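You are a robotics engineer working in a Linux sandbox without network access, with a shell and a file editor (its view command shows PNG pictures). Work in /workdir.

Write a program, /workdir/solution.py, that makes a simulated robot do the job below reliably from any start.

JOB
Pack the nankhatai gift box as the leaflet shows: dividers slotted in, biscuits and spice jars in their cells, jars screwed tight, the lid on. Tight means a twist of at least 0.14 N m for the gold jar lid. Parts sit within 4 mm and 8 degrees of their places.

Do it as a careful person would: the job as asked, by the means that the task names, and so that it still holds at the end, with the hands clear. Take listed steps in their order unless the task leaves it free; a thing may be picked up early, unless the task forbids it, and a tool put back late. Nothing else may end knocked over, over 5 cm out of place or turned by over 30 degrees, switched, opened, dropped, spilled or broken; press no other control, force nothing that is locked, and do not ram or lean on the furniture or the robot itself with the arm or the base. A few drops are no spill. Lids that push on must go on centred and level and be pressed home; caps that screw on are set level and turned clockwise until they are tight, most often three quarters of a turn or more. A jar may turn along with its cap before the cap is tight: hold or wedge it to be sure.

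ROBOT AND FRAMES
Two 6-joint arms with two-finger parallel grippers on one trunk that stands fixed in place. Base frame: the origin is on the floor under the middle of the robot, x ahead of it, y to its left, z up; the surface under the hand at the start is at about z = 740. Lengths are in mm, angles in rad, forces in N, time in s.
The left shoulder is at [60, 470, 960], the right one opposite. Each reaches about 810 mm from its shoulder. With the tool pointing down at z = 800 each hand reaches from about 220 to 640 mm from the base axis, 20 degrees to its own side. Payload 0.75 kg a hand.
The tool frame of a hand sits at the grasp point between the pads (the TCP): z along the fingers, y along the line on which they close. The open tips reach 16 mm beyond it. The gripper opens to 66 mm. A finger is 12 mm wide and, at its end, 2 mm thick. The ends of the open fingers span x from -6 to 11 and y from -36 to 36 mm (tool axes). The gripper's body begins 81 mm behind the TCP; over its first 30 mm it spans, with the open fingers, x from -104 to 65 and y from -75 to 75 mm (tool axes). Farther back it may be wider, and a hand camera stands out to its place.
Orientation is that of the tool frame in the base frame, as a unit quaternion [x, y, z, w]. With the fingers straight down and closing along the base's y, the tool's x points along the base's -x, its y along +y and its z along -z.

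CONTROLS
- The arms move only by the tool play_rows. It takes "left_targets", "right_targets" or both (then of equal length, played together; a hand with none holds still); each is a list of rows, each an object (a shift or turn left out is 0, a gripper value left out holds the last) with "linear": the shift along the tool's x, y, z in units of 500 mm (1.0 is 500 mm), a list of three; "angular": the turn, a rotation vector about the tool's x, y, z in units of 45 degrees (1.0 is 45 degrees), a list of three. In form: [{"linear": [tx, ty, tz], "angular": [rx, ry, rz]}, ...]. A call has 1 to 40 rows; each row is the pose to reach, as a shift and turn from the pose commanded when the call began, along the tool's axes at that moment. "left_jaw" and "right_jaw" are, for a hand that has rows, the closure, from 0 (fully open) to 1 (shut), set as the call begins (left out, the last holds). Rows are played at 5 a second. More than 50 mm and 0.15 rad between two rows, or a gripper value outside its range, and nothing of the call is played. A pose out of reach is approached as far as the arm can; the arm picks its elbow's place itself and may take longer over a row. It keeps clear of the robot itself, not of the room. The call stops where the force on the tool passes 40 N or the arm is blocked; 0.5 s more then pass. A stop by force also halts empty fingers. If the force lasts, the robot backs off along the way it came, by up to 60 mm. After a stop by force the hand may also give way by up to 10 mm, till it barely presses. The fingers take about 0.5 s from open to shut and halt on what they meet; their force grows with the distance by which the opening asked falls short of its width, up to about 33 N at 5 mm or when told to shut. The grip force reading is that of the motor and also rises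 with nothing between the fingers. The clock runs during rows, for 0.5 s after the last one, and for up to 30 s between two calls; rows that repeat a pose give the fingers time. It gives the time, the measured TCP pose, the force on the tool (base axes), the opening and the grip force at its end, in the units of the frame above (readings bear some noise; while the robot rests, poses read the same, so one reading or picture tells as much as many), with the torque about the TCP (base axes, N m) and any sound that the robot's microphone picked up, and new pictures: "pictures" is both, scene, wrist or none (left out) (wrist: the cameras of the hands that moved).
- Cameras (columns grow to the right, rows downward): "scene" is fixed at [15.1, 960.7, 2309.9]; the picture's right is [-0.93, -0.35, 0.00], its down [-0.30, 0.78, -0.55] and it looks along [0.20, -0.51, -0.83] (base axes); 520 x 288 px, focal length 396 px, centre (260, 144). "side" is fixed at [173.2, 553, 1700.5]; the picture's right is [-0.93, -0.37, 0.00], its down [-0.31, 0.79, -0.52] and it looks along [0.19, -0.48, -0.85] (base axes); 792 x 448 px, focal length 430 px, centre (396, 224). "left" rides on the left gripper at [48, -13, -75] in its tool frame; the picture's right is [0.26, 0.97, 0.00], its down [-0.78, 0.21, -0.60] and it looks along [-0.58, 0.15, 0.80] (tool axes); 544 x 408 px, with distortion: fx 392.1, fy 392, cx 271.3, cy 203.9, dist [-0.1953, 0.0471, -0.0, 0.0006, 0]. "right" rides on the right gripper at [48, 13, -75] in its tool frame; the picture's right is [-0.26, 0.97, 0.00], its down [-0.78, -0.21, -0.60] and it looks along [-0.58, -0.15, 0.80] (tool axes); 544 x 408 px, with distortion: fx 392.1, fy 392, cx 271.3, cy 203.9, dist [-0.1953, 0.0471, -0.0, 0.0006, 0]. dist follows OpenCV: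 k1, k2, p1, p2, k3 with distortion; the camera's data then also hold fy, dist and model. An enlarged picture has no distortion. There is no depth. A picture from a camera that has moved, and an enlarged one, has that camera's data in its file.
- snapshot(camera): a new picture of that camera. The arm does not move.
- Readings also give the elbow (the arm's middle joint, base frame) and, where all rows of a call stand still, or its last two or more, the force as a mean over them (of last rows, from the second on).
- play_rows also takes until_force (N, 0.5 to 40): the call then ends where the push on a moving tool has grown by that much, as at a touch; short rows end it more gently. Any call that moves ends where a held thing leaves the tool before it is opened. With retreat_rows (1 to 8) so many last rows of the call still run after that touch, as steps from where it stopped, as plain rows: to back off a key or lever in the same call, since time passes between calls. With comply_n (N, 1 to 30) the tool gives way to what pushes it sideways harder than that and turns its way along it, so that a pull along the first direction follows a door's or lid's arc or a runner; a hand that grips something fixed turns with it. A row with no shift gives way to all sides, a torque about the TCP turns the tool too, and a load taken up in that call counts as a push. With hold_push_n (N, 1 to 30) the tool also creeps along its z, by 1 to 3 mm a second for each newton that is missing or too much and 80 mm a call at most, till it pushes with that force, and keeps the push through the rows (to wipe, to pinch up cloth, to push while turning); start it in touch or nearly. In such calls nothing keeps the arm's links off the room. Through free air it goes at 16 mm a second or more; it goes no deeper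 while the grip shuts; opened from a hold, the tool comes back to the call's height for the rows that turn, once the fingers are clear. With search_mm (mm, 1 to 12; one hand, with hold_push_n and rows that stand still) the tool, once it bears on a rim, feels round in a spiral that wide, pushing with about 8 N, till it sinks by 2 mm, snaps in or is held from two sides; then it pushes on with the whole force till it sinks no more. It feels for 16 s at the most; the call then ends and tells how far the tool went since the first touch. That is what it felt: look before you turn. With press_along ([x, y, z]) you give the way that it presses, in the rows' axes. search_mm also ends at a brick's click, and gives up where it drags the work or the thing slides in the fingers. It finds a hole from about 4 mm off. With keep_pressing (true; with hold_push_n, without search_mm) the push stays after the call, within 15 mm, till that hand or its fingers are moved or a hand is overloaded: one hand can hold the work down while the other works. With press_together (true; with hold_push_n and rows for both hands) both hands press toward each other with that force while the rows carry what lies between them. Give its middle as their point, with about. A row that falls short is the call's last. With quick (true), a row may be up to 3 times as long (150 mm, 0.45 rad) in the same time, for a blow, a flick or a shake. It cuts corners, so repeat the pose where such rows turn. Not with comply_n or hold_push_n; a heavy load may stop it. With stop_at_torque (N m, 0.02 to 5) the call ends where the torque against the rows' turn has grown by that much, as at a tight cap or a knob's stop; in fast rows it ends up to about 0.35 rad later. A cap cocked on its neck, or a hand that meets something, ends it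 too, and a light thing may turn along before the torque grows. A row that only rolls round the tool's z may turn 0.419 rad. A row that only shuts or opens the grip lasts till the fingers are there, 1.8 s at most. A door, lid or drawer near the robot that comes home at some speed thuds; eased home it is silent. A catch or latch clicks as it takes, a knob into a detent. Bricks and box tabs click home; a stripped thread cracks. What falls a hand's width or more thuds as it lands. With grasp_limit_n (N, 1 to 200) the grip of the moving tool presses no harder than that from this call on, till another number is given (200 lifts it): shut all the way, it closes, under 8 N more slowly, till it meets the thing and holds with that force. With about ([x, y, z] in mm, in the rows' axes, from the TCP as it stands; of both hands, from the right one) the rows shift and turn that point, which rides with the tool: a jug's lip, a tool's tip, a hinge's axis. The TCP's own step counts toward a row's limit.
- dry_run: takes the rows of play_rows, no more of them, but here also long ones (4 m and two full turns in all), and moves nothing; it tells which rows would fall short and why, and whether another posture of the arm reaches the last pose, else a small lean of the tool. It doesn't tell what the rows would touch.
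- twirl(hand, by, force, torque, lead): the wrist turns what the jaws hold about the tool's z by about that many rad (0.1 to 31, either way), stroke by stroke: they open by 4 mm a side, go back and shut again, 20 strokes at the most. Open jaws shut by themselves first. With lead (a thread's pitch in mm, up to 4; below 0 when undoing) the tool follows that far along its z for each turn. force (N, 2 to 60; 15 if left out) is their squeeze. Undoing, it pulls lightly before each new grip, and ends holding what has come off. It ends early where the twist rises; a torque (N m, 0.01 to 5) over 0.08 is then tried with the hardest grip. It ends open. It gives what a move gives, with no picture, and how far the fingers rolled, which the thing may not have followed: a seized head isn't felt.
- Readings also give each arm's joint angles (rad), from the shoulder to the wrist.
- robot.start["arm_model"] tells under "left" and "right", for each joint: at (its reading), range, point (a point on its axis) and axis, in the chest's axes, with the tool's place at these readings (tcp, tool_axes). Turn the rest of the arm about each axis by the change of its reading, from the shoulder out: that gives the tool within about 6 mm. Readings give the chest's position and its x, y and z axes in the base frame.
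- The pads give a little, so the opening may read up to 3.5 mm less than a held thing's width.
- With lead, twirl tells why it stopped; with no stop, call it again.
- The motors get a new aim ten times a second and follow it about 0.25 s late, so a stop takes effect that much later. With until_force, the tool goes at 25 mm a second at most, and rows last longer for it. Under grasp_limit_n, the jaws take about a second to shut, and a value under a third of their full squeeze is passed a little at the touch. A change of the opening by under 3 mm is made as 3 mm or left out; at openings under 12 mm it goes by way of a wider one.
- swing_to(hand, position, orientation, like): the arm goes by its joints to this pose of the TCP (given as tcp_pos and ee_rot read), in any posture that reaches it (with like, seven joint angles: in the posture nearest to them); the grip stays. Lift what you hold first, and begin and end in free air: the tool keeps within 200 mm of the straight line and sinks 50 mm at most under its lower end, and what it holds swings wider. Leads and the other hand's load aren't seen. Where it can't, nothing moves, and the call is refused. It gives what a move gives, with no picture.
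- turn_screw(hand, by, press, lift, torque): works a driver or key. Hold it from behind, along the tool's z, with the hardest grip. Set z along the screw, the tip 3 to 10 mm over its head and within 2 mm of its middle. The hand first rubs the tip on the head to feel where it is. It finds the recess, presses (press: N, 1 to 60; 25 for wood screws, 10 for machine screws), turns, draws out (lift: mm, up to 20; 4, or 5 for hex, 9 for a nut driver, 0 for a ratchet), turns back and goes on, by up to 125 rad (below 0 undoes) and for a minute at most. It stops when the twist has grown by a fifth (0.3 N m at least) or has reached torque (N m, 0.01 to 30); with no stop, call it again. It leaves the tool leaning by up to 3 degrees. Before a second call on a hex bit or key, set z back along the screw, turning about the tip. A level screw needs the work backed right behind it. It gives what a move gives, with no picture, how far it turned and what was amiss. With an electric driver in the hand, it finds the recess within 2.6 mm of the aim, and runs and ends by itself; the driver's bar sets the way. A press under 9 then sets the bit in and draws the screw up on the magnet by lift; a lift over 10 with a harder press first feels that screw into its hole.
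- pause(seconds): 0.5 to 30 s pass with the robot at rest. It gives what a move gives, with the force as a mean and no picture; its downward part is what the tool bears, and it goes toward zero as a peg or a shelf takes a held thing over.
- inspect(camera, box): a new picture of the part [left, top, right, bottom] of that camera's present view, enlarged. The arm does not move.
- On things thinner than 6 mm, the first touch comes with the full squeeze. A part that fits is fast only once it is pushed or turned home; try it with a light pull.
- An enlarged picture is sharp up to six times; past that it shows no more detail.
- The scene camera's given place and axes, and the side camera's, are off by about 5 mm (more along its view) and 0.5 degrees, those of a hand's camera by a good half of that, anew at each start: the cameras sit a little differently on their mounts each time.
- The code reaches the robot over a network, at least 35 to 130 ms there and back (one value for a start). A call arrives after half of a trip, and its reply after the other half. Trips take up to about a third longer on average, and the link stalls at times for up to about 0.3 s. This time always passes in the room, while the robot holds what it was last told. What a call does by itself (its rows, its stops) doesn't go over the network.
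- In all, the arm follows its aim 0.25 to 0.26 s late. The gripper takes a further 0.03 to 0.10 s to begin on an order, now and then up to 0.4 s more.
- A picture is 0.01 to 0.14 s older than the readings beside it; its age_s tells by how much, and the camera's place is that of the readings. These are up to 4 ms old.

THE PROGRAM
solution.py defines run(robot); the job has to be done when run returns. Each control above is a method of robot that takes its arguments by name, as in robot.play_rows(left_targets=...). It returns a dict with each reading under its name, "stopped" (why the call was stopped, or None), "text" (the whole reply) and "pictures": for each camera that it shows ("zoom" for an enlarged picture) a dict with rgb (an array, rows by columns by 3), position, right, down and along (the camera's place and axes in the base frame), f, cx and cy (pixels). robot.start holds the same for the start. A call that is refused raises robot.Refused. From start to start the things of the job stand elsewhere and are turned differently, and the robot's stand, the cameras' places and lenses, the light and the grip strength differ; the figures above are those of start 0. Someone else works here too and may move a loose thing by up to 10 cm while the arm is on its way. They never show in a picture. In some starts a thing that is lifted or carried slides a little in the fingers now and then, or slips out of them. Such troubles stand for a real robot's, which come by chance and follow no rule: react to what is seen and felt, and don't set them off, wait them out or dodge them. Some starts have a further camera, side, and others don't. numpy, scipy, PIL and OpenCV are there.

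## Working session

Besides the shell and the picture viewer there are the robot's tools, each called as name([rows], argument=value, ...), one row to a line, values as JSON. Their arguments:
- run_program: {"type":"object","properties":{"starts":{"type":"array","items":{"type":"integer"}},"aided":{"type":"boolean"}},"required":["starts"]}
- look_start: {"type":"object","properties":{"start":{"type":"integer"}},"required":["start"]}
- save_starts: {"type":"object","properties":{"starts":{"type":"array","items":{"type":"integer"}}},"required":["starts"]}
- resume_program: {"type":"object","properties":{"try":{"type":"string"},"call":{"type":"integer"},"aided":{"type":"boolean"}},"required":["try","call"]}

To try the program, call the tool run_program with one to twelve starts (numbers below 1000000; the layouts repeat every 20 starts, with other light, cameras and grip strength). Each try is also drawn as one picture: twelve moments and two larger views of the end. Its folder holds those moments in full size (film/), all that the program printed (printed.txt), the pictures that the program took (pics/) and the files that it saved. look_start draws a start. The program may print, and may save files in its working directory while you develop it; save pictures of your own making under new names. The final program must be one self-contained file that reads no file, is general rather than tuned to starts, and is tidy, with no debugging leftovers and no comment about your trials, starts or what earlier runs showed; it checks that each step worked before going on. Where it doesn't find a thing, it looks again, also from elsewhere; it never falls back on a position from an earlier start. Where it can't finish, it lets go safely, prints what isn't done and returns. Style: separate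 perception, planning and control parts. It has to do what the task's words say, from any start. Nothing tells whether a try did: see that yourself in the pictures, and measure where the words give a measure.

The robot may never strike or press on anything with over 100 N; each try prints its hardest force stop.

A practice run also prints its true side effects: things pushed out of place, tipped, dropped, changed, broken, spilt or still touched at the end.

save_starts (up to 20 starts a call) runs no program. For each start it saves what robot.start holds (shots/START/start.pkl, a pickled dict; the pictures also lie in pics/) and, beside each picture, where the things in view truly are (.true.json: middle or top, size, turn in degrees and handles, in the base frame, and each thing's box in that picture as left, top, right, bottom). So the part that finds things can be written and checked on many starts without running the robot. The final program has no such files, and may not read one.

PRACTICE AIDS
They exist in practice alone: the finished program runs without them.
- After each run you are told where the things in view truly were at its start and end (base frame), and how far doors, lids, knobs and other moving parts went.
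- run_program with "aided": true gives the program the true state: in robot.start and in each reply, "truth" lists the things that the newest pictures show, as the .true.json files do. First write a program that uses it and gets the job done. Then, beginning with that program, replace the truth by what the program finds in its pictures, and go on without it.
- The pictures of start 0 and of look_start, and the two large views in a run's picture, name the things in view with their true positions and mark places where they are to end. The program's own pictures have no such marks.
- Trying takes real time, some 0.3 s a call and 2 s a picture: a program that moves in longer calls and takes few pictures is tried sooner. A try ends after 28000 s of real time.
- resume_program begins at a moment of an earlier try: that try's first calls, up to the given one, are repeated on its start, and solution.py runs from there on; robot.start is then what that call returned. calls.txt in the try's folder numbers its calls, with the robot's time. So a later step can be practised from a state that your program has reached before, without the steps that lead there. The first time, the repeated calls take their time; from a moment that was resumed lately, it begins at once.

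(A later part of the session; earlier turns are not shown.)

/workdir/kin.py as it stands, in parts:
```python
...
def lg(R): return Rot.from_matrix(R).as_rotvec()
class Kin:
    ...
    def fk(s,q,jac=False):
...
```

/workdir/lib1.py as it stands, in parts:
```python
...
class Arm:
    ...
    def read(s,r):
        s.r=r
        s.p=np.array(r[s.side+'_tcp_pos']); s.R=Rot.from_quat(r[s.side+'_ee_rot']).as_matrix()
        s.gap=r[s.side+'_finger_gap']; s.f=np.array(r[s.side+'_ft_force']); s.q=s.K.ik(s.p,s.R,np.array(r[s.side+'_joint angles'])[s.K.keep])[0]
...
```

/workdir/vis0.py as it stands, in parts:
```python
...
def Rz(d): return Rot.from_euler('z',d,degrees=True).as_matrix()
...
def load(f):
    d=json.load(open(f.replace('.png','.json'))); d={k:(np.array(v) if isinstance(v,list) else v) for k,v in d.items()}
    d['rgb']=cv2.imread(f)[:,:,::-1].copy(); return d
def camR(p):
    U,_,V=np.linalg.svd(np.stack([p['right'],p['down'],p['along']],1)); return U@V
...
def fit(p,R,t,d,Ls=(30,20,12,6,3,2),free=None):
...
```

```bash
cd /workdir; cat > t5.py <<'E'
from vis0 import *
from kin import *
import glob,sys
d=np.array([100.5,93,92.5,85,27,6.3,31.25,28.75,1.65,6.5])
ALL={}
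for run,yaw,b in (('runs/007_start0',-77,[434,25,740.]),('runs/007_start8',-159,[433,73,740.])):
  log=pickle.load(open(run+'/log.pkl','rb')); st=log[0][2]; B=Rz(yaw); b=np.array(b)
  for side in ('left','right'):
    K=Kin(st,side); files=sorted(glob.glob(run+f'/pics/0*_{side}.png'))[1:]
    rs=[r for n,kw,r in log[1:] if side in r['pictures']]; O=[]
    for f,r in zip(files,rs):
        p=load(f);R0=B.T@camR(p);t0=(p['position']-b)@B
        R,t,info=fit(p,R0,t0,d)
        w=lg(B@R@R0.T@B.T); pm=np.array(r[side+'_tcp_pos']); q=np.array(r[side+'_joint angles'])[K.keep]
        c=camR(p).T@(pm-p['position']); dp=B@(t+R@c-t0-R0@c)
        print(run[-2:],side,np.degrees(w),dp,'q',q,info[3].sum(),(abs(info[5])<1).sum(),np.median(abs(info[5])).round(2))
        if (abs(info[5])<1).mean()>.85: O.append((q,w,dp,K.fk(q,True)))
    ALL[run,side]=O
pickle.dump(ALL,open('err.pkl','wb'))
E
python3 t5.py
```

```text
t0 left [ 2.1  -2.62 -2.63] [ 0.75 -1.52 -2.51] q [0.9  0.62 0.99 0.   1.53 0.04] 231 231 0.11
t0 left [ 2.53 -2.45 -2.75] [-0.45 -2.4  -1.89] q [ 0.89  0.79  0.94 -0.    1.4   0.01] 225 219 0.11
t0 left [ 2.48 -3.   -3.61] [-1.43 -4.55 -1.33] q [ 0.94  0.04  2.02 -0.04  0.65  0.09] 291 282 0.11
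t0 left [ 2.34 -3.06 -3.87] [-4.22 -7.    0.21] q [ 1.01 -0.33  2.6  -0.47  0.2   0.56] 329 310 0.16
t0 left [ 2.38 -2.8  -4.04] [-3.12 -5.6  -1.67] q [ 0.89  0.4   1.8  -0.02  0.51  0.04] 225 223 0.08
t0 left [ 2.23 -2.48 -3.02] [ 1.44 -5.99  2.43] q [ 1.23  0.74  1.11 -0.48  1.31  1.22] 284 271 0.13
t0 left [ 2.45 -2.49 -3.03] [-4.43 -0.45 -6.23] q [ 0.54  0.66  1.25  0.49  1.25 -1.23] 200 194 0.1
t0 left [ 2.45 -2.53 -3.02] [ 1.42 -3.41 -1.14] q [ 0.96  0.57  1.26 -0.03  1.04  1.67] 240 232 0.13
t0 left [ 2.59 -2.7  -3.36] [-1.53 -2.21 -2.33] q [ 0.78  0.5   1.41  0.03  0.97 -1.67] 245 234 0.09
t0 left [ 2.33 -2.52 -2.86] [ 0.33 -2.13 -2.45] q [0.88 0.84 0.91 0.   1.4  0.  ] 217 212 0.1
t0 left [ 1.76 -2.84 -3.68] [-0.64 -9.48  3.11] q [ 1.44  0.27  1.86 -0.76  0.91  1.64] 302 275 0.12
t0 left [ 2.82 -2.22 -3.68] [-7.32 -1.89 -5.82] q [ 0.35  0.15  2.03  0.78  0.84 -1.64] 357 316 0.15
t0 right [ 0.97  1.87 -2.06] [ 0.04 -6.67  3.28] q [0.96 0.84 0.58 0.   1.72 0.03] 279 253 0.18
t0 right [ 0.89  1.84 -2.15] [-0.03 -5.82  3.26] q [ 0.94  1.07  0.39 -0.    1.67  0.01] 210 201 0.14
t0 right [ 1.28  2.44 -2.82] [-0.09 -8.36  0.21] q [ 0.97  0.15  1.88 -0.03  0.68  0.07] 316 306 0.17
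t0 right [ 1.34  2.59 -2.82] [  1.07 -10.03  -1.62] q [ 1.04 -0.2   2.47 -0.41  0.2   0.49] 327 297 0.27
t0 right [ 1.25  2.24 -3.01] [ 0.02 -8.4   0.36] q [ 0.94  0.51  1.61 -0.02  0.59  0.03] 200 196 0.15
t0 right [ 0.58  2.18 -2.43] [ 4.21 -6.42  3.5 ] q [ 0.62  0.81  0.97  0.47  1.35 -1.14] 265 250 0.14
t0 right [ 1.59  1.49 -2.28] [-2.82 -5.89 -1.79] q [ 1.26  0.92  0.8  -0.47  1.42  1.13] 246 243 0.16
t0 right [ 1.11  1.8  -2.69] [ 5.74 -5.55  2.85] q [ 0.84  0.63  1.18  0.03  1.07 -1.66] 256 244 0.12
t0 right [ 1.31  2.18 -2.58] [-1.41 -0.33  2.68] q [ 1.    0.73  0.98 -0.02  1.17  1.65] 211 211 0.13
t0 right [ 0.76  1.69 -2.19] [-0.29 -5.45  3.14] q [ 0.94  1.17  0.26 -0.    1.71  0.02] 203 199 0.14
t0 right [ 1.08  2.46 -2.73] [ 5.17 -7.14  2.14] q [ 0.46  0.25  1.89  0.76  0.84 -1.56] 251 234 0.22
t0 right [ 1.44  2.04 -2.65] [-1.57 -9.03 -2.84] q [ 1.44  0.36  1.71 -0.72  0.92  1.53] 357 294 0.27
t8 left [-1.37 -0.09  0.96] [-0.24  1.8   4.76] q [ 0.86  0.48  1.25 -0.    1.43  0.04] 233 226 0.12
t8 left [-1.14 -0.15  1.19] [-0.22  0.91  5.07] q [0.83 0.63 1.22 0.   1.29 0.02] 218 208 0.11
t8 left [-1.24  0.14  1.32] [-1.13  3.04  4.61] q [ 0.87 -0.08  2.17 -0.04  0.61  0.08] 279 270 0.17
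t8 left [-1.52  0.49  1.18] [-2.19  3.37  3.56] q [ 1.   -0.48  2.69 -0.46  0.26  0.59] 330 313 0.2
t8 left [-1.31 -0.14  1.5 ] [-0.74  3.01  4.94] q [ 0.84  0.31  1.96 -0.03  0.44  0.04] 216 211 0.13
t8 left [-1.14  0.36  0.88] [-3.81  1.1   4.08] q [ 1.2   0.63  1.33 -0.5   1.24  1.3 ] 262 246 0.16
t8 left [-1.12 -0.16  1.68] [2.49 2.4  4.5 ] q [ 0.46  0.56  1.44  0.51  1.19 -1.3 ] 212 199 0.13
t8 left [-0.87  0.57  1.24] [-2.07  1.23  5.55] q [ 0.91  0.45  1.47 -0.02  0.96  1.67] 234 226 0.14
t8 left [-1.27 -0.06  1.12] [-0.04  1.34  5.13] q [ 0.83  0.69  1.19 -0.    1.27  0.01] 230 227 0.13
t8 left [-1.08  0.83  0.99] [-4.36  3.03  2.93] q [ 1.43  0.18  2.   -0.77  0.9   1.71] 336 316 0.17
t8 left [-0.83 -0.19  1.75] [2.21 4.41 4.22] q [ 0.24  0.06  2.15  0.8   0.85 -1.71] 349 306 0.2
t8 right [ 2.09  2.35 -1.23] [ 2.09 -8.57  0.46] q [ 1.01  0.27  1.71 -0.03  0.73  0.06] 307 297 0.13
t8 right [ 0.58  0.77 -4.  ] [-2.57  4.91 -3.68] q [ 1.07 -0.07  2.33 -0.36  0.2   0.44] 311 222 0.58
t8 right [ 2.18  2.27 -1.28] [ 3.76 -8.65  0.42] q [ 0.99  0.61  1.43 -0.02  0.68  0.03] 211 203 0.11
t8 right [3.53 1.76 0.08] [ 4.72 -4.81  5.3 ] q [ 0.68  1.06  0.5   0.47  1.54 -1.03] 273 260 0.13
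t8 right [ 2.29  2.6  -0.09] [ 5.3  -2.84  3.47] q [ 0.9   0.81  0.86  0.02  1.22 -1.65] 249 241 0.14
t8 right [ 3.04  0.98 -1.62] [ 8.81 -5.52  4.55] q [ 0.54  0.36  1.73  0.73  0.86 -1.48] 283 262 0.12
t8 right [ 0.44  2.97 -1.27] [ -0.26 -12.08  -4.21] q [ 1.45  0.46  1.55 -0.68  0.95  1.46] 372 304 0.15
```

```bash
cd /workdir; cat > t6.py <<'E'
from vis0 import *
from kin import *
ALL=pickle.load(open('err.pkl','rb'))
def skew(v): return np.array([[0,-v[2],v[1]],[v[2],0,-v[0]],[-v[1],v[0],0]])
for key,O in ALL.items():
  for model in (0,1,2):
    A=[];b=[]
    for q,w,dp,(p,R,J) in O:
        F=np.zeros((6,24)); F[:,:6]=J/100   # joint offsets (0.01 rad)
        F[:3,6:9]=R; F[3:,9:12]=R*.003; F[:3,9:12]=-skew(R@np.array([-48,0,75.]))@R*.003
        F[:3,12:15]=np.eye(3)*(1 if model else .3); F[5,15]=.005
        if model>=1: F[3:,16:19]=np.eye(3)*.01
        g1=np.sin(q[1]+.196); g2=np.sin(q[1]+q[2]); g3=-J[2,4]/200
        if model>=2: F[:,19]=J[:,1]*(g1+g2*.7+g3*.3)/300; F[:,20]=J[:,2]*(g2+g3*.4)/300; F[:,21]=J[:,4]*g3/300;F[:,22]=J[:,3]*J[2,3]/200/300
        W=np.array([1,1,1,250,250,250]); A.append(F*W[:,None]); b.append(np.r_[dp,w]*W)
    A=np.vstack(A);b=np.concatenate(b); x=np.linalg.solve(A.T@A+np.eye(24)*.02,A.T@b); r=(b-A@x).reshape(-1,6)*[1,1,1,.229,.229,.229]
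    print(key,model,r.std(0)); print('     q',x[:6]*.573,'m',x[6:9],x[9:12]*.17,'w',x[12:16],x[16:19]*.573,x[19:23])
E
python3 t6.py
```

```text
('runs/007_start0', 'left') 0 [0.32 0.34 0.31 0.1  0.07 0.07]
     q [ 0.96  0.22 -0.02 -3.25 -0.13 -1.76] m [-0.53 -1.52  0.88] [-0.23  0.11  0.19] w [-3.   -7.44  2.53  2.01] [0. 0. 0.] [0. 0. 0. 0.]
('runs/007_start0', 'left') 1 [0.26 0.25 0.25 0.09 0.07 0.07]
     q [ 0.71  0.11 -0.06 -3.12 -0.15 -1.7 ] m [-0.45 -1.18  1.27] [-0.21  0.03  0.18] w [-2.82 -3.14 -0.21  0.16] [0.3  0.05 0.18] [0. 0. 0. 0.]
('runs/007_start0', 'left') 2 [0.25 0.24 0.25 0.09 0.07 0.07]
     q [ 0.7  -0.1   0.02 -3.12 -0.13 -1.7 ] m [-0.39 -1.17  1.11] [-0.2   0.03  0.18] w [-2.66 -3.39 -0.81  0.15] [0.33 0.06 0.17] [ 0.48 -0.17 -0.35 -0.03]
('runs/007_start0', 'right') 0 [0.41 0.49 0.16 0.07 0.09 0.05]
     q [-0.62 -0.17  0.36  1.75  0.02  2.16] m [ 4.46 -0.74 -2.77] [-0.17  0.14  0.21] w [ 8.27 -3.47  2.16  2.21] [0. 0. 0.] [0. 0. 0. 0.]
('runs/007_start0', 'right') 1 [0.33 0.35 0.13 0.07 0.08 0.05]
     q [-0.31 -0.15  0.45  1.67 -0.03  2.12] m [ 4.49 -0.32 -2.35] [-0.16  0.15  0.2 ] w [ 5.08 -2.69  1.83  0.18] [0.12 0.02 0.21] [0. 0. 0. 0.]
('runs/007_start0', 'right') 2 [0.33 0.36 0.14 0.07 0.08 0.05]
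     q [-0.31 -0.15  0.46  1.67 -0.03  2.13] m [ 4.48 -0.32 -2.4 ] [-0.16  0.16  0.2 ] w [ 4.97 -2.76  1.62  0.19] [0.11 0.04 0.21] [ 0.   -0.2   0.22  0.3 ]
('runs/007_start8', 'left') 0 [0.25 0.27 0.53 0.08 0.07 0.04]
     q [-0.34 -0.31  0.22  0.95 -0.66  0.67] m [ 1.09  0.79 -2.88] [-0.21 -0.23 -0.08] w [-4.97  3.68  1.65 -0.75] [0. 0. 0.] [0. 0. 0. 0.]
('runs/007_start8', 'left') 1 [0.2  0.19 0.22 0.06 0.06 0.05]
     q [-0.02 -0.34  0.15  0.52 -0.67  0.39] m [ 1.01  0.61 -2.46] [-0.35 -0.28 -0.05] w [-0.78  2.6   0.23  0.36] [-0.29  0.53  0.42] [0. 0. 0. 0.]
('runs/007_start8', 'left') 2 [0.2  0.2  0.21 0.06 0.06 0.05]
     q [-0.02 -0.32  0.08  0.52 -0.7   0.39] m [ 1.07  0.59 -2.27] [-0.35 -0.3  -0.05] w [-0.72  2.51  0.69  0.36] [-0.31  0.52  0.42] [ 0.02  0.57  0.4  -0.29]
('runs/007_start8', 'right') 0 [0.34 0.26 0.35 0.04 0.06 0.06]
     q [-1.25 -0.36  0.15  3.57 -0.17 -0.94] m [ 4.09 -3.17  0.74] [-0.24 -0.21 -0.01] w [-2.73 -7.48 -0.75  1.84] [0. 0. 0.] [0. 0. 0. 0.]
('runs/007_start8', 'right') 1 [0.14 0.2  0.18 0.04 0.04 0.05]
     q [-0.92 -0.3   0.01  3.23 -0.1  -1.24] m [ 3.76 -3.18  0.98] [-0.2  -0.11 -0.03] w [ 0.81 -4.27  0.07 -0.14] [ 0.34  0.38 -0.16] [0. 0. 0. 0.]
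('runs/007_start8', 'right') 2 [0.13 0.21 0.16 0.04 0.04 0.05]
     q [-0.95 -0.28  0.13  3.25 -0.12 -1.15] m [ 3.76 -3.19  1.06] [-0.22 -0.13 -0.02] w [ 0.5  -4.28 -0.01 -0.05] [ 0.29  0.33 -0.06] [-0.01 -0.86  1.    0.25]
```

```bash
mkdir -p /workdir/src; cd /workdir/src; cat > a_geom.py <<'E'
"""Packs the nankhatai gift box in the order of its leaflet.

The hands calibrate themselves on the box, find the parts with their cameras,
and look at every part before, while and after they carry it.
Lengths are in mm; a pose is a 4 x 4 matrix in the base frame.
"""
import itertools
from dataclasses import dataclass, field

import cv2
import numpy as np
from scipy import ndimage
from scipy.optimize import least_squares
from scipy.spatial.transform import Rotation

# =============================================================================
# Geometry
# =============================================================================

DEG = np.pi / 180
EX, EY, EZ = np.eye(3)


def turn(rotvec):
    return Rotation.from_rotvec(rotvec).as_matrix()


def rotvec(matrix):
    return Rotation.from_matrix(matrix[:3, :3]).as_rotvec()


def rot_y(a):
    c, s = np.cos(a), np.sin(a)
    return np.array([[c, 0, s], [0, 1, 0], [-s, 0, c]])


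def rot_z(a):
    c, s = np.cos(a), np.sin(a)
    return np.array([[c, -s, 0], [s, c, 0], [0, 0, 1]])


def pose(position=(0, 0, 0), rotation=np.eye(3)):
    out = np.eye(4)
    out[:3, :3], out[:3, 3] = rotation, position
    return out


def flat_pose(x, y, z, yaw=0.0):
    return pose((x, y, z), rot_z(yaw))


def inverse(a):
    return pose(-a[:3, :3].T @ a[:3, 3], a[:3, :3].T)


def apply(a, points):
    return np.asarray(points, float) @ a[:3, :3].T + a[:3, 3]


def shifted(a, shift):
    return pose(a[:3, 3] + shift, a[:3, :3])


def nudged(a, step):
    """The pose shifted by step[:3] and turned about its own origin by step[3:] (base axes)."""
    return pose(a[:3, 3] + step[:3], turn(step[3:]) @ a[:3, :3])


def difference(a, b):
    """The step that nudges b to a."""
    return np.r_[a[:3, 3] - b[:3, 3], rotvec(a[:3, :3] @ b[:3, :3].T)]


def yaw_of(a):
    return np.arctan2(a[1, 0] - a[0, 1], a[0, 0] + a[1, 1])


def tilt_of(a):
    return np.arccos(min(1.0, abs(a[2, 2])))


def wrapped(angle, period=2 * np.pi):
    return (angle + period / 2) % period - period / 2


def norm(v):
    return np.linalg.norm(v, axis=-1)


def unit(v):
    return v / np.maximum(norm(v), 1e-9)[..., None]


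def orthonormal(matrix):
    u, _, v = np.linalg.svd(matrix)
    return u @ v


TOOL_DOWN = rot_y(np.pi)


class Kinematics:
    """Closed-form kinematics of one arm, with the lengths of robot.start["arm_model"]."""

    def __init__(self, start, side):
        model = start["arm_model"][side]
        self.joints = [i for i, axis in enumerate(model["axis"]) if np.any(axis)]
        points = np.array(model["point"])[self.joints] + start["chest position"]
        self.limits = np.array(model["range"])[self.joints]
        self.sense = np.sign(model["axis"][0][2])
        self.shoulder = points[1]
        upper = points[2] - points[1]
        self.upper = norm(upper)
        self.crank = np.arctan2(norm(upper[:2]) * np.sign(upper[:2] @ (points[4] - points[1])[:2]),
                                upper[2]) - model["at"][1]
        self.fore = norm(points[4] - points[2])
        self.hand = norm(np.add(model["tcp"], start["chest position"]) - points[4])

    def forward(self, q):
        swing = rot_z(self.sense * q[0])
        fore = swing @ rot_y(q[1] + q[2])
        tool = fore @ rot_z(self.sense * q[3]) @ rot_y(q[4]) @ rot_z(self.sense * q[5])
        upper = swing @ rot_y(q[1] + self.crank)
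        return pose(self.shoulder + self.upper * upper[:, 2] + self.fore * fore[:, 2]
                    + self.hand * tool[:, 2], tool)

    def inverse(self, tool):
        """Joint angles with the elbow up and the wrist bent down; past its reach the arm is stretched."""
        wrist = tool[:3, 3] - self.hand * tool[:3, 2] - self.shoulder
        heading, out, reach = np.arctan2(wrist[1], wrist[0]), norm(wrist[:2]), norm(wrist)
        bend = np.arccos(np.clip((reach ** 2 - self.upper ** 2 - self.fore ** 2)
                                 / (2 * self.upper * self.fore), -1, 1))
        upper = np.arctan2(out, wrist[2]) - np.arctan2(self.fore * np.sin(bend),
                                                       self.upper + self.fore * np.cos(bend))
        m = (rot_z(heading) @ rot_y(upper + bend)).T @ tool[:3, :3]
        return np.array([self.sense * heading, upper - self.crank, bend + self.crank,
                         self.sense * np.arctan2(m[1, 2], m[0, 2]), np.arccos(np.clip(m[2, 2], -1, 1)),
                         self.sense * np.arctan2(m[2, 1], -m[2, 0])])
E
cd ..; cat > t7.py <<'E'
exec(open('src/a_geom.py').read())
import pickle
np.set_printoptions(precision=4,suppress=True,linewidth=170)
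for s in range(20):
  st=pickle.load(open(f'shots/{s}/start.pkl','rb'))
  for side in ('left','right'):
    K=Kinematics(st,side); T=pose(st[side+'_tcp_pos'],Rotation.from_quat(st[side+'_ee_rot']).as_matrix())
    q=K.inverse(T); p=st['pictures'][side]; C=pose(p['position'],np.stack([p['right'],p['down'],p['along']],1))
    M=inverse(T)@C
    if s<6 or side=='left': print(s,round(K.crank,4),round(K.upper,1),round(K.fore,1),round(K.hand,1),abs(q-np.array(st[side+'_joint angles'])[K.joints]).max().round(4),abs(difference(K.forward(q),T)).max().round(6),M[:3,3].round(1),M[:3,2].round(3),p['f'],p['cx'],p['cy'],p['dist'][0],p['rgb'].shape,st['pictures']['scene']['rgb'].shape)
E
python3 t7.py
```

```text
0 0.196 305.8 300.0 199.7 0.0021 0.0 [ 47.  -13.6 -74.4] [-0.577  0.151  0.803] 392.1 271.3 203.9 -0.1953 (408, 544, 3) (288, 520, 3)
0 0.1959 305.8 300.0 199.7 0.0025 0.0 [ 49.   12.9 -75.1] [-0.575 -0.155  0.803] 392.1 271.3 203.9 -0.1953 (408, 544, 3) (288, 520, 3)
1 0.1962 305.8 300.0 199.7 0.0041 0.0 [ 48.5 -11.4 -74.4] [-0.575  0.153  0.804] 392.1 271.3 203.9 -0.1953 (408, 544, 3) (288, 520, 3)
1 0.1961 305.9 300.0 199.7 0.0016 0.0 [ 47.6  12.2 -74.8] [-0.576 -0.154  0.803] 392.1 271.3 203.9 -0.1953 (408, 544, 3) (288, 520, 3)
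2 0.1961 305.9 299.9 199.7 0.0018 0.0 [ 48.5 -13.7 -74.6] [-0.577  0.153  0.802] 392.1 271.3 203.9 -0.1953 (408, 544, 3) (288, 520, 3)
2 0.196 305.9 300.0 199.8 0.0033 0.0 [ 48.1  13.8 -75.1] [-0.576 -0.154  0.803] 392.1 271.3 203.9 -0.1953 (408, 544, 3) (288, 520, 3)
3 0.1958 305.9 300.0 199.7 0.0014 0.0 [ 48.2 -13.6 -74.6] [-0.576  0.152  0.803] 392.1 271.3 203.9 -0.1953 (408, 544, 3) (288, 520, 3)
3 0.1957 305.9 300.0 199.7 0.0018 0.0 [ 48.1  13.2 -74.9] [-0.576 -0.155  0.803] 392.1 271.3 203.9 -0.1953 (408, 544, 3) (288, 520, 3)
4 0.1962 305.8 300.0 199.8 0.0024 0.0 [ 48.4 -12.4 -74.7] [-0.577  0.155  0.802] 392.1 271.3 203.9 -0.1953 (408, 544, 3) (288, 520, 3)
4 0.1959 305.8 300.1 199.7 0.0016 0.0 [ 47.5  12.8 -74.9] [-0.576 -0.153  0.803] 392.1 271.3 203.9 -0.1953 (408, 544, 3) (288, 520, 3)
5 0.1958 305.8 300.1 199.7 0.002 0.0 [ 49.  -13.4 -74.5] [-0.576  0.152  0.803] 392.1 271.3 203.9 -0.1953 (408, 544, 3) (288, 520, 3)
5 0.1961 305.8 300.0 199.7 0.001 0.0 [ 48.1  13.8 -74.8] [-0.577 -0.154  0.802] 392.1 271.3 203.9 -0.1953 (408, 544, 3) (288, 520, 3)
6 0.196 305.9 300.0 199.7 0.0029 0.0 [ 49.  -12.8 -74.5] [-0.575  0.152  0.804] 392.1 271.3 203.9 -0.1953 (408, 544, 3) (288, 520, 3)
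7 0.196 305.9 300.0 199.7 0.0024 0.0 [ 48.7 -13.3 -74.4] [-0.576  0.151  0.803] 392.1 271.3 203.9 -0.1953 (408, 544, 3) (288, 520, 3)
8 0.1961 305.9 299.9 199.7 0.0023 0.0 [ 48.2 -13.8 -74.4] [-0.577  0.154  0.802] 392.1 271.3 203.9 -0.1953 (408, 544, 3) (288, 520, 3)
9 0.1957 305.9 300.0 199.7 0.0023 0.0 [ 48.7 -11.6 -74.6] [-0.576  0.155  0.802] 392.1 271.3 203.9 -0.1953 (408, 544, 3) (288, 520, 3)
10 0.1959 305.9 300.0 199.7 0.0016 0.0 [ 48.1 -13.2 -74.4] [-0.577  0.154  0.802] 392.1 271.3 203.9 -0.1953 (408, 544, 3) (288, 520, 3)
11 0.196 305.9 300.0 199.7 0.0013 0.0 [ 49.4 -12.3 -74.4] [-0.579  0.151  0.801] 392.1 271.3 203.9 -0.1953 (408, 544, 3) (288, 520, 3)
12 0.196 305.8 300.0 199.8 0.0017 0.0 [ 48.7 -13.4 -74.7] [-0.577  0.154  0.802] 392.1 271.3 203.9 -0.1953 (408, 544, 3) (288, 520, 3)
13 0.1959 305.9 300.0 199.7 0.0032 0.0 [ 48.3 -12.  -74.1] [-0.576  0.153  0.803] 392.1 271.3 203.9 -0.1953 (408, 544, 3) (288, 520, 3)
14 0.1959 305.9 300.0 199.7 0.0025 0.0 [ 49.1 -13.1 -74.7] [-0.574  0.153  0.804] 392.1 271.3 203.9 -0.1953 (408, 544, 3) (288, 520, 3)
15 0.196 305.9 300.0 199.8 0.0015 0.0 [ 48.4 -13.6 -74.6] [-0.577  0.154  0.802] 392.1 271.3 203.9 -0.1953 (408, 544, 3) (288, 520, 3)
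16 0.1959 305.9 300.0 199.7 0.0016 0.0 [ 47.3 -11.8 -74.6] [-0.576  0.152  0.803] 392.1 271.3 203.9 -0.1953 (408, 544, 3) (288, 520, 3)
17 0.1959 305.8 300.0 199.7 0.0035 0.0 [ 47.6 -13.4 -74.8] [-0.574  0.153  0.804] 392.1 271.3 203.9 -0.1953 (408, 544, 3) (288, 520, 3)
18 0.1957 305.9 300.1 199.8 0.0012 0.0 [ 48.1 -14.  -74.7] [-0.576  0.152  0.803] 392.1 271.3 203.9 -0.1953 (408, 544, 3) (288, 520, 3)
19 0.196 305.9 300.0 199.7 0.0004 0.0 [ 48.1 -11.6 -74.8] [-0.577  0.153  0.802] 392.1 271.3 203.9 -0.1953 (408, 544, 3) (288, 520, 3)
```

```bash
cd /workdir; cat > t8.py <<'E'
exec(open('src/a_geom.py').read())
import pickle
np.set_printoptions(precision=2,suppress=True,linewidth=170)
log=pickle.load(open('runs/007_start0/log.pkl','rb')); st=log[0][2]
for side in ('left','right'):
    K=Kinematics(st,side); M0=None
    for n,kw,r in log:
        if side not in r['pictures']: continue
        T=pose(r[side+'_tcp_pos'],Rotation.from_quat(r[side+'_ee_rot']).as_matrix());p=r['pictures'][side]
        C=pose(p['position'],orthonormal(np.stack([p['right'],p['down'],p['along']],1))); M=inverse(T)@C
        qj=np.array(r[side+'_joint angles'])[K.joints]; Mj=inverse(K.forward(qj))@C
        if M0 is None: M0=M
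        print(M[:3,3],difference(M,M0)[3:]/DEG,'| from joints',Mj[:3,3],difference(Mj,M0)[3:]/DEG,(K.inverse(T)-qj)*1000)
E
python3 t8.py
```

```text
[ 47.04 -13.59 -74.39] [0. 0. 0.] | from joints [ 46.79 -13.16 -74.62] [ 0.06 -0.11 -0.12] [-0.84 -2.02  2.08 -0.92 -2.07  1.26]
[ 46.97 -12.42 -74.29] [-0.05 -0.06 -0.03] | from joints [ 47.12 -13.03 -74.26] [ 0.   -0.04 -0.01] [ 0.97 -0.4   0.89  0.98 -0.17  0.6 ]
[ 47.11 -12.22 -74.5 ] [ 0.04 -0.09 -0.02] | from joints [ 47.23 -12.15 -74.42] [ 0.01 -0.05 -0.04] [-0.03 -0.07  0.5  -0.56  0.28  0.3 ]
[ 46.99 -12.41 -74.12] [ 0.07 -0.02 -0.08] | from joints [ 47.23 -12.82 -73.88] [ 0.03 -0.05 -0.06] [ 1.56  0.02  1.16 -2.38 -1.62  2.99]
[ 47.39 -12.68 -73.62] [-0.07 -0.13 -0.07] | from joints [ 47.38 -12.97 -73.88] [ 0.04 -0.1  -0.05] [  0.42  -0.91  -0.14  10.29   0.48 -10.18]
[ 47.35 -12.37 -73.89] [ 0.07 -0.18 -0.07] | from joints [ 46.83 -12.27 -74.14] [-0.   -0.21 -0.14] [-0.02 -0.1  -1.65 -2.5   1.37  3.42]
[ 46.99 -13.45 -74.21] [-0.01 -0.03 -0.08] | from joints [ 47.24 -13.57 -73.72] [ 0.01 -0.08 -0.06] [ 0.25  0.32  1.38 -1.03 -2.1   0.93]
[ 47.58 -11.57 -74.33] [-0.07 -0.05  0.02] | from joints [ 47.99 -11.58 -73.76] [ 0.01 -0.11 -0.08] [-0.62  0.82  1.2   1.88 -0.51 -0.31]
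[ 47.89 -13.99 -74.16] [-0.01  0.04 -0.1 ] | from joints [ 47.86 -13.91 -74.01] [-0.01  0.   -0.1 ] [ 0.07  0.01  0.46 -0.72 -0.38  0.33]
[ 48.69 -11.47 -74.43] [-0.06 -0.07 -0.02] | from joints [ 48.56 -11.91 -74.65] [-0.11 -0.1  -0.04] [ 0.05 -2.02  3.04  0.62 -1.76 -0.05]
[ 46.95 -12.54 -74.7 ] [ 0.   -0.1  -0.03] | from joints [ 47.22 -13.15 -74.85] [-0.02 -0.06 -0.02] [ 1.19 -1.    1.48 -0.34  0.19  1.01]
[ 47.36 -13.49 -73.88] [-0.03 -0.05 -0.14] | from joints [ 47.41 -13.61 -73.79] [ 0.03 -0.1  -0.1 ] [ 0.22  0.17  0.29 -1.52 -1.31  0.76]
[ 47.63 -11.66 -74.22] [-0.   -0.18 -0.04] | from joints [ 47.61 -12.18 -73.95] [ 0.06 -0.06  0.02] [ 1.74 -0.31  1.   -2.38 -0.64  1.66]
[ 48.97  12.89 -75.07] [0. 0. 0.] | from joints [ 49.4   12.68 -75.42] [ 0.01 -0.16 -0.06] [ 0.95 -2.47  1.94 -2.06 -1.4   0.22]
[ 48.76  13.66 -74.94] [ 0.08 -0.03 -0.07] | from joints [ 48.88  13.69 -74.95] [-0.01 -0.12 -0.02] [-0.36 -2.72  4.94  1.52 -3.77  0.67]
[ 48.76  13.38 -74.7 ] [-0.01 -0.04 -0.14] | from joints [ 48.87  14.05 -74.73] [ 0.04 -0.03 -0.03] [ 1.14 -1.65  3.19 -0.76 -1.28  3.04]
[ 48.59  13.56 -74.96] [-0.04  0.02 -0.17] | from joints [ 49.11  13.3  -74.78] [ 0.1   0.01 -0.08] [ 0.03 -0.78  2.43 -4.23 -1.57  4.84]
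[ 48.35  13.81 -75.12] [ 0.08  0.04 -0.11] | from joints [ 48.57  13.82 -75.12] [ 0.05 -0.02 -0.04] [-0.27 -0.5   1.35 -1.33 -1.96  2.33]
[ 48.43  13.6  -74.87] [ 0.04 -0.02 -0.02] | from joints [ 48.91  13.81 -74.87] [ 0.06  0.01 -0.06] [ 0.67 -0.67  1.92 -1.28 -0.66  1.12]
[ 47.94  13.74 -74.36] [ 0.05  0.01 -0.12] | from joints [ 48.02  13.87 -74.32] [ 0.03 -0.04 -0.04] [-0.27 -0.41  1.05  1.   -0.36  0.71]
[ 48.76  12.84 -75.42] [ 0.04 -0.05 -0.14] | from joints [ 48.87  12.74 -75.41] [ 0.08 -0.15 -0.11] [ 0.46 -1.2   2.48 -1.86 -1.13  1.89]
[ 47.35  13.38 -75.16] [-0.03  0.02 -0.05] | from joints [ 47.98  13.51 -74.95] [-0.13  0.02 -0.06] [-1.16  0.82 -0.73  0.12  1.55 -1.44]
[ 49.12  12.3  -74.93] [-0.04 -0.2  -0.06] | from joints [ 49.66  11.83 -74.98] [ 0.09 -0.23 -0.17] [ 1.08 -0.4   0.51 -0.64  2.19 -0.62]
[ 48.63  13.35 -74.78] [ 0.    0.02 -0.1 ] | from joints [ 48.91  14.23 -74.87] [-0.01 -0.12 -0.08] [  1.42 -21.51  42.45   0.21 -23.42   1.86]
[ 48.12  13.8  -74.61] [-0.04 -0.03 -0.07] | from joints [ 48.18  13.94 -74.78] [ 0.07 -0.06 -0.07] [-0.03 -1.4   1.71  0.74 -2.05 -0.78]
[ 48.81  13.27 -75.05] [ 0.06 -0.05 -0.17] | from joints [ 49.44  13.09 -75.2 ] [ 0.06 -0.06 -0.16] [ 1.15 -0.9   2.42 -1.09 -0.55  2.67]
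```

```bash
cd /workdir; cat > t9.py <<'E'
from vis0 import *
import glob
exec(open('src/a_geom.py').read())
d=np.array([100.5,93,92.5,85,27,6.3,31.25,28.75,1.65,6.5])
OBS={}
for run,yaw,b in (('runs/007_start0',-77,[434,25,740.]),('runs/007_start8',-159,[433,73,740.])):
  log=pickle.load(open(run+'/log.pkl','rb')); st=log[0][2]; B=Rz(yaw); b=np.array(b)
  for side in ('left','right'):
    K=Kinematics(st,side); files=sorted(glob.glob(run+f'/pics/0*_{side}.png'))[1:]
    rs=[r for n,kw,r in log[1:] if side in r['pictures']]; O=[]
    for f,r in zip(files,rs):
        p=load(f);R0=B.T@camR(p);t0=(p['position']-b)@B
        R,t,info=fit(p,R0,t0,d)
        T=pose(r[side+'_tcp_pos'],Rotation.from_quat(r[side+'_ee_rot']).as_matrix())
        if (abs(info[5])<1).mean()>.85: O.append((T,pose(p['position'],camR(p)),np.array(r[side+'_joint angles'])[K.joints],pose(B@t+b,B@R)))
    OBS[run,side]=(K,O)
for key,(K,O) in OBS.items():
    M=inverse(O[0][0])@O[0][1]
    for mode in ('cam','tcp','joint'):
      for ext in (0,1,2):
        def res(x):
            out=[]
            for T,C,qj,Ct in O:
                q=K.inverse(T) if mode!='joint' else qj
                F=K.forward(q+x[:6]*2*DEG)
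                if ext==1: F[:3,3]+=(x[18:27].reshape(3,3)*.01)@(F[:3,3]-[434,25,900])
                if ext==2: 
                    import copy;K2=copy.copy(K);K2.upper+=x[18]*2;K2.fore+=x[19]*2;K2.hand+=x[20]*2;F=K2.forward(q+x[:6]*2*DEG+x[21:27]*.01*(q-O[0][2]))
                Mm=inverse(T)@C if mode=='cam' else M
                P=pose(x[6:9]*4+[434,25,740],turn(x[9:12]*.4*DEG))@pose([-434,-25,-740])@F@nudged(Mm,np.r_[x[12:15]*3,x[15:18]*.3*DEG])
                c=inverse(M)
                out.append(difference(P@c,Ct@c)*[1,1,1,250,250,250])
            return np.r_[np.ravel(out)/.25,x]
        o=least_squares(res,np.zeros(27)); r=o.fun[:-27].reshape(-1,6)*.25*[1,1,1,.229,.229,.229]
        print(key[0][-2:],key[1],mode,ext,r.std(0),round(o.cost,1),o.x[12:15]*3,o.x[18:] if ext else '')
E
python3 t9.py
```

```text
t0 left cam 0 [0.28 0.29 0.25 0.09 0.07 0.07] 58.4 [-0.46 -1.11  1.55] 
t0 left cam 1 [0.23 0.17 0.19 0.09 0.06 0.07] 46.0 [-0.29 -1.26  1.04] [-0.42  0.03 -0.2  -0.99 -0.28  0.55  0.35 -0.28 -0.29]
t0 left cam 2 [0.29 0.26 0.26 0.09 0.06 0.07] 56.2 [-0.47 -1.09  1.29] [ 0.12 -0.14  0.29  0.15  0.06  0.03 -0.02  0.09  0.05]
t0 left tcp 0 [0.25 0.28 0.28 0.1  0.08 0.08] 65.6 [ 0.81 -1.45  1.12] 
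t0 left tcp 1 [0.21 0.16 0.22 0.1  0.08 0.08] 55.0 [ 1.03 -1.53  0.58] [-0.35 -0.26 -0.03 -0.84 -0.25  0.51  0.33 -0.14 -0.49]
t0 left tcp 2 [0.27 0.24 0.27 0.1  0.07 0.07] 60.3 [ 0.91 -1.43  0.85] [ 0.42 -0.01  0.19 -0.05 -0.17 -0.17  0.05  0.05  0.07]
t0 left joint 0 [0.34 0.22 0.43 0.1  0.08 0.09] 81.3 [ 0.78 -1.58  1.42] 
t0 left joint 1 [0.24 0.17 0.28 0.1  0.08 0.09] 64.6 [ 1.18 -1.75 -0.16] [-0.92 -0.64 -0.9  -0.98 -0.64  0.58  0.42 -0.36 -0.86]
t0 left joint 2 [0.31 0.19 0.37 0.1  0.07 0.08] 69.0 [ 0.94 -1.58  0.57] [ 0.45 -0.57  0.13 -0.   -0.27 -0.17 -0.1   0.22  0.07]
t0 right cam 0 [0.32 0.31 0.23 0.07 0.08 0.05] 50.6 [ 4.38 -0.44 -2.1 ] 
t0 right cam 1 [0.2  0.25 0.08 0.07 0.08 0.05] 36.7 [ 4.45 -0.44 -2.26] [ 0.17  0.57  0.58  0.1  -0.1  -0.25  0.38 -0.18  0.29]
t0 right cam 2 [0.29 0.32 0.2  0.07 0.08 0.04] 45.9 [ 4.32 -0.46 -0.9 ] [ 0.16  0.36 -0.2  -0.04  0.08  0.09  0.11 -0.01  0.07]
t0 right tcp 0 [0.31 0.3  0.19 0.08 0.08 0.08] 55.2 [ 3.81 -1.41 -1.73] 
t0 right tcp 1 [0.21 0.24 0.1  0.08 0.07 0.08] 43.7 [ 3.78 -1.43 -1.53] [ 0.34  0.66  0.66 -0.13 -0.01 -0.47  0.07  0.21  0.46]
t0 right tcp 2 [0.3  0.3  0.15 0.07 0.07 0.08] 49.9 [ 3.65 -1.45 -0.11] [ 0.32  0.45 -0.02  0.09  0.06  0.1   0.04 -0.04  0.06]
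t0 right joint 0 [0.36 0.35 0.23 0.1  0.08 0.04] 61.2 [ 4.15 -1.33 -1.38] 
t0 right joint 1 [0.24 0.26 0.15 0.1  0.08 0.04] 48.7 [ 4.02 -1.36 -0.17] [ 0.73 -0.14  1.12 -0.24  0.17 -0.54 -0.12 -0.14  0.5 ]
t0 right joint 2 [0.34 0.34 0.15 0.08 0.08 0.04] 51.9 [ 4.12 -1.36  0.08] [ 0.57  1.    0.02 -0.19 -0.26 -0.3   0.27 -0.37  0.04]
t8 left cam 0 [0.16 0.17 0.17 0.07 0.05 0.04] 24.7 [ 1.13  0.79 -2.58] 
t8 left cam 1 [0.13 0.14 0.17 0.07 0.05 0.04] 22.7 [ 1.12  0.62 -2.24] [ 0.31  0.33  0.19 -0.06 -0.02  0.19  0.03  0.16  0.01]
t8 left cam 2 [0.16 0.17 0.16 0.06 0.05 0.04] 22.5 [ 1.08  0.79 -1.32] [ 0.1  -0.05 -0.29  0.24 -0.03 -0.03 -0.02 -0.1   0.07]
t8 left tcp 0 [0.2  0.25 0.22 0.06 0.09 0.07] 43.9 [ 1.63  1.23 -2.66] 
t8 left tcp 1 [0.15 0.19 0.2  0.05 0.09 0.07] 38.9 [ 1.81  1.17 -2.26] [ 0.26  0.    0.04 -0.25 -0.06  0.19  0.23  0.29  0.03]
t8 left tcp 2 [0.19 0.23 0.22 0.05 0.09 0.07] 41.8 [ 1.64  1.26 -1.  ] [ 0.52  0.21 -0.22  0.11 -0.11 -0.1  -0.02 -0.07  0.04]
t8 left joint 0 [0.29 0.24 0.38 0.07 0.06 0.07] 50.2 [ 1.53  1.41 -2.52] 
t8 left joint 1 [0.21 0.19 0.34 0.07 0.05 0.07] 42.3 [ 1.71  1.27 -2.54] [ 0.07 -0.26 -0.19 -0.44 -0.36 -0.06  0.45 -0.09  0.18]
t8 left joint 2 [0.25 0.23 0.38 0.06 0.06 0.07] 45.8 [ 1.39  1.47 -0.65] [ 0.03  0.51 -0.14  0.18  0.23  0.15 -0.17  0.01  0.07]
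t8 right cam 0 [0.1  0.13 0.2  0.03 0.04 0.05] 10.8 [ 3.71 -3.31  1.51] 
t8 right cam 1 [0.04 0.01 0.04 0.03 0.04 0.05] 8.5 [ 3.79 -3.14  1.28] [-0.15 -0.02 -0.38  0.3   0.12 -0.11  0.21 -0.08  0.6 ]
t8 right cam 2 [0.07 0.05 0.1  0.03 0.02 0.04] 7.8 [ 3.55 -3.29  1.86] [ 0.09  0.02  0.41  0.22  0.29  0.38  0.1  -0.01  0.07]
t8 right tcp 0 [0.13 0.16 0.08 0.05 0.05 0.08] 15.5 [ 4.05 -4.03  1.24] 
t8 right tcp 1 [0.06 0.03 0.02 0.05 0.05 0.08] 13.7 [ 4.14 -3.79  1.36] [-0.08 -0.22 -0.35  0.45  0.4   0.22  0.17 -0.02  0.27]
t8 right tcp 2 [0.09 0.1  0.05 0.03 0.02 0.07] 12.2 [ 4.   -4.13  1.44] [ 0.55 -0.05  0.32 -0.04 -0.19  0.14  0.09  0.01  0.03]
t8 right joint 0 [0.1  0.3  0.42 0.05 0.03 0.05] 21.2 [ 4.15 -3.94  1.98] 
t8 right joint 1 [0.03 0.12 0.26 0.05 0.02 0.05] 13.9 [ 4.26 -3.96  1.8 ] [-0.01 -0.09 -0.14  0.6   0.24 -0.52  0.25 -0.71 -0.87]
t8 right joint 2 [0.16 0.2  0.23 0.04 0.02 0.04] 13.9 [ 4.25 -3.97  2.14] [ 1.03 -0.66  0.48  0.2  -0.37 -0.16 -0.16  0.03 -0.08]
```

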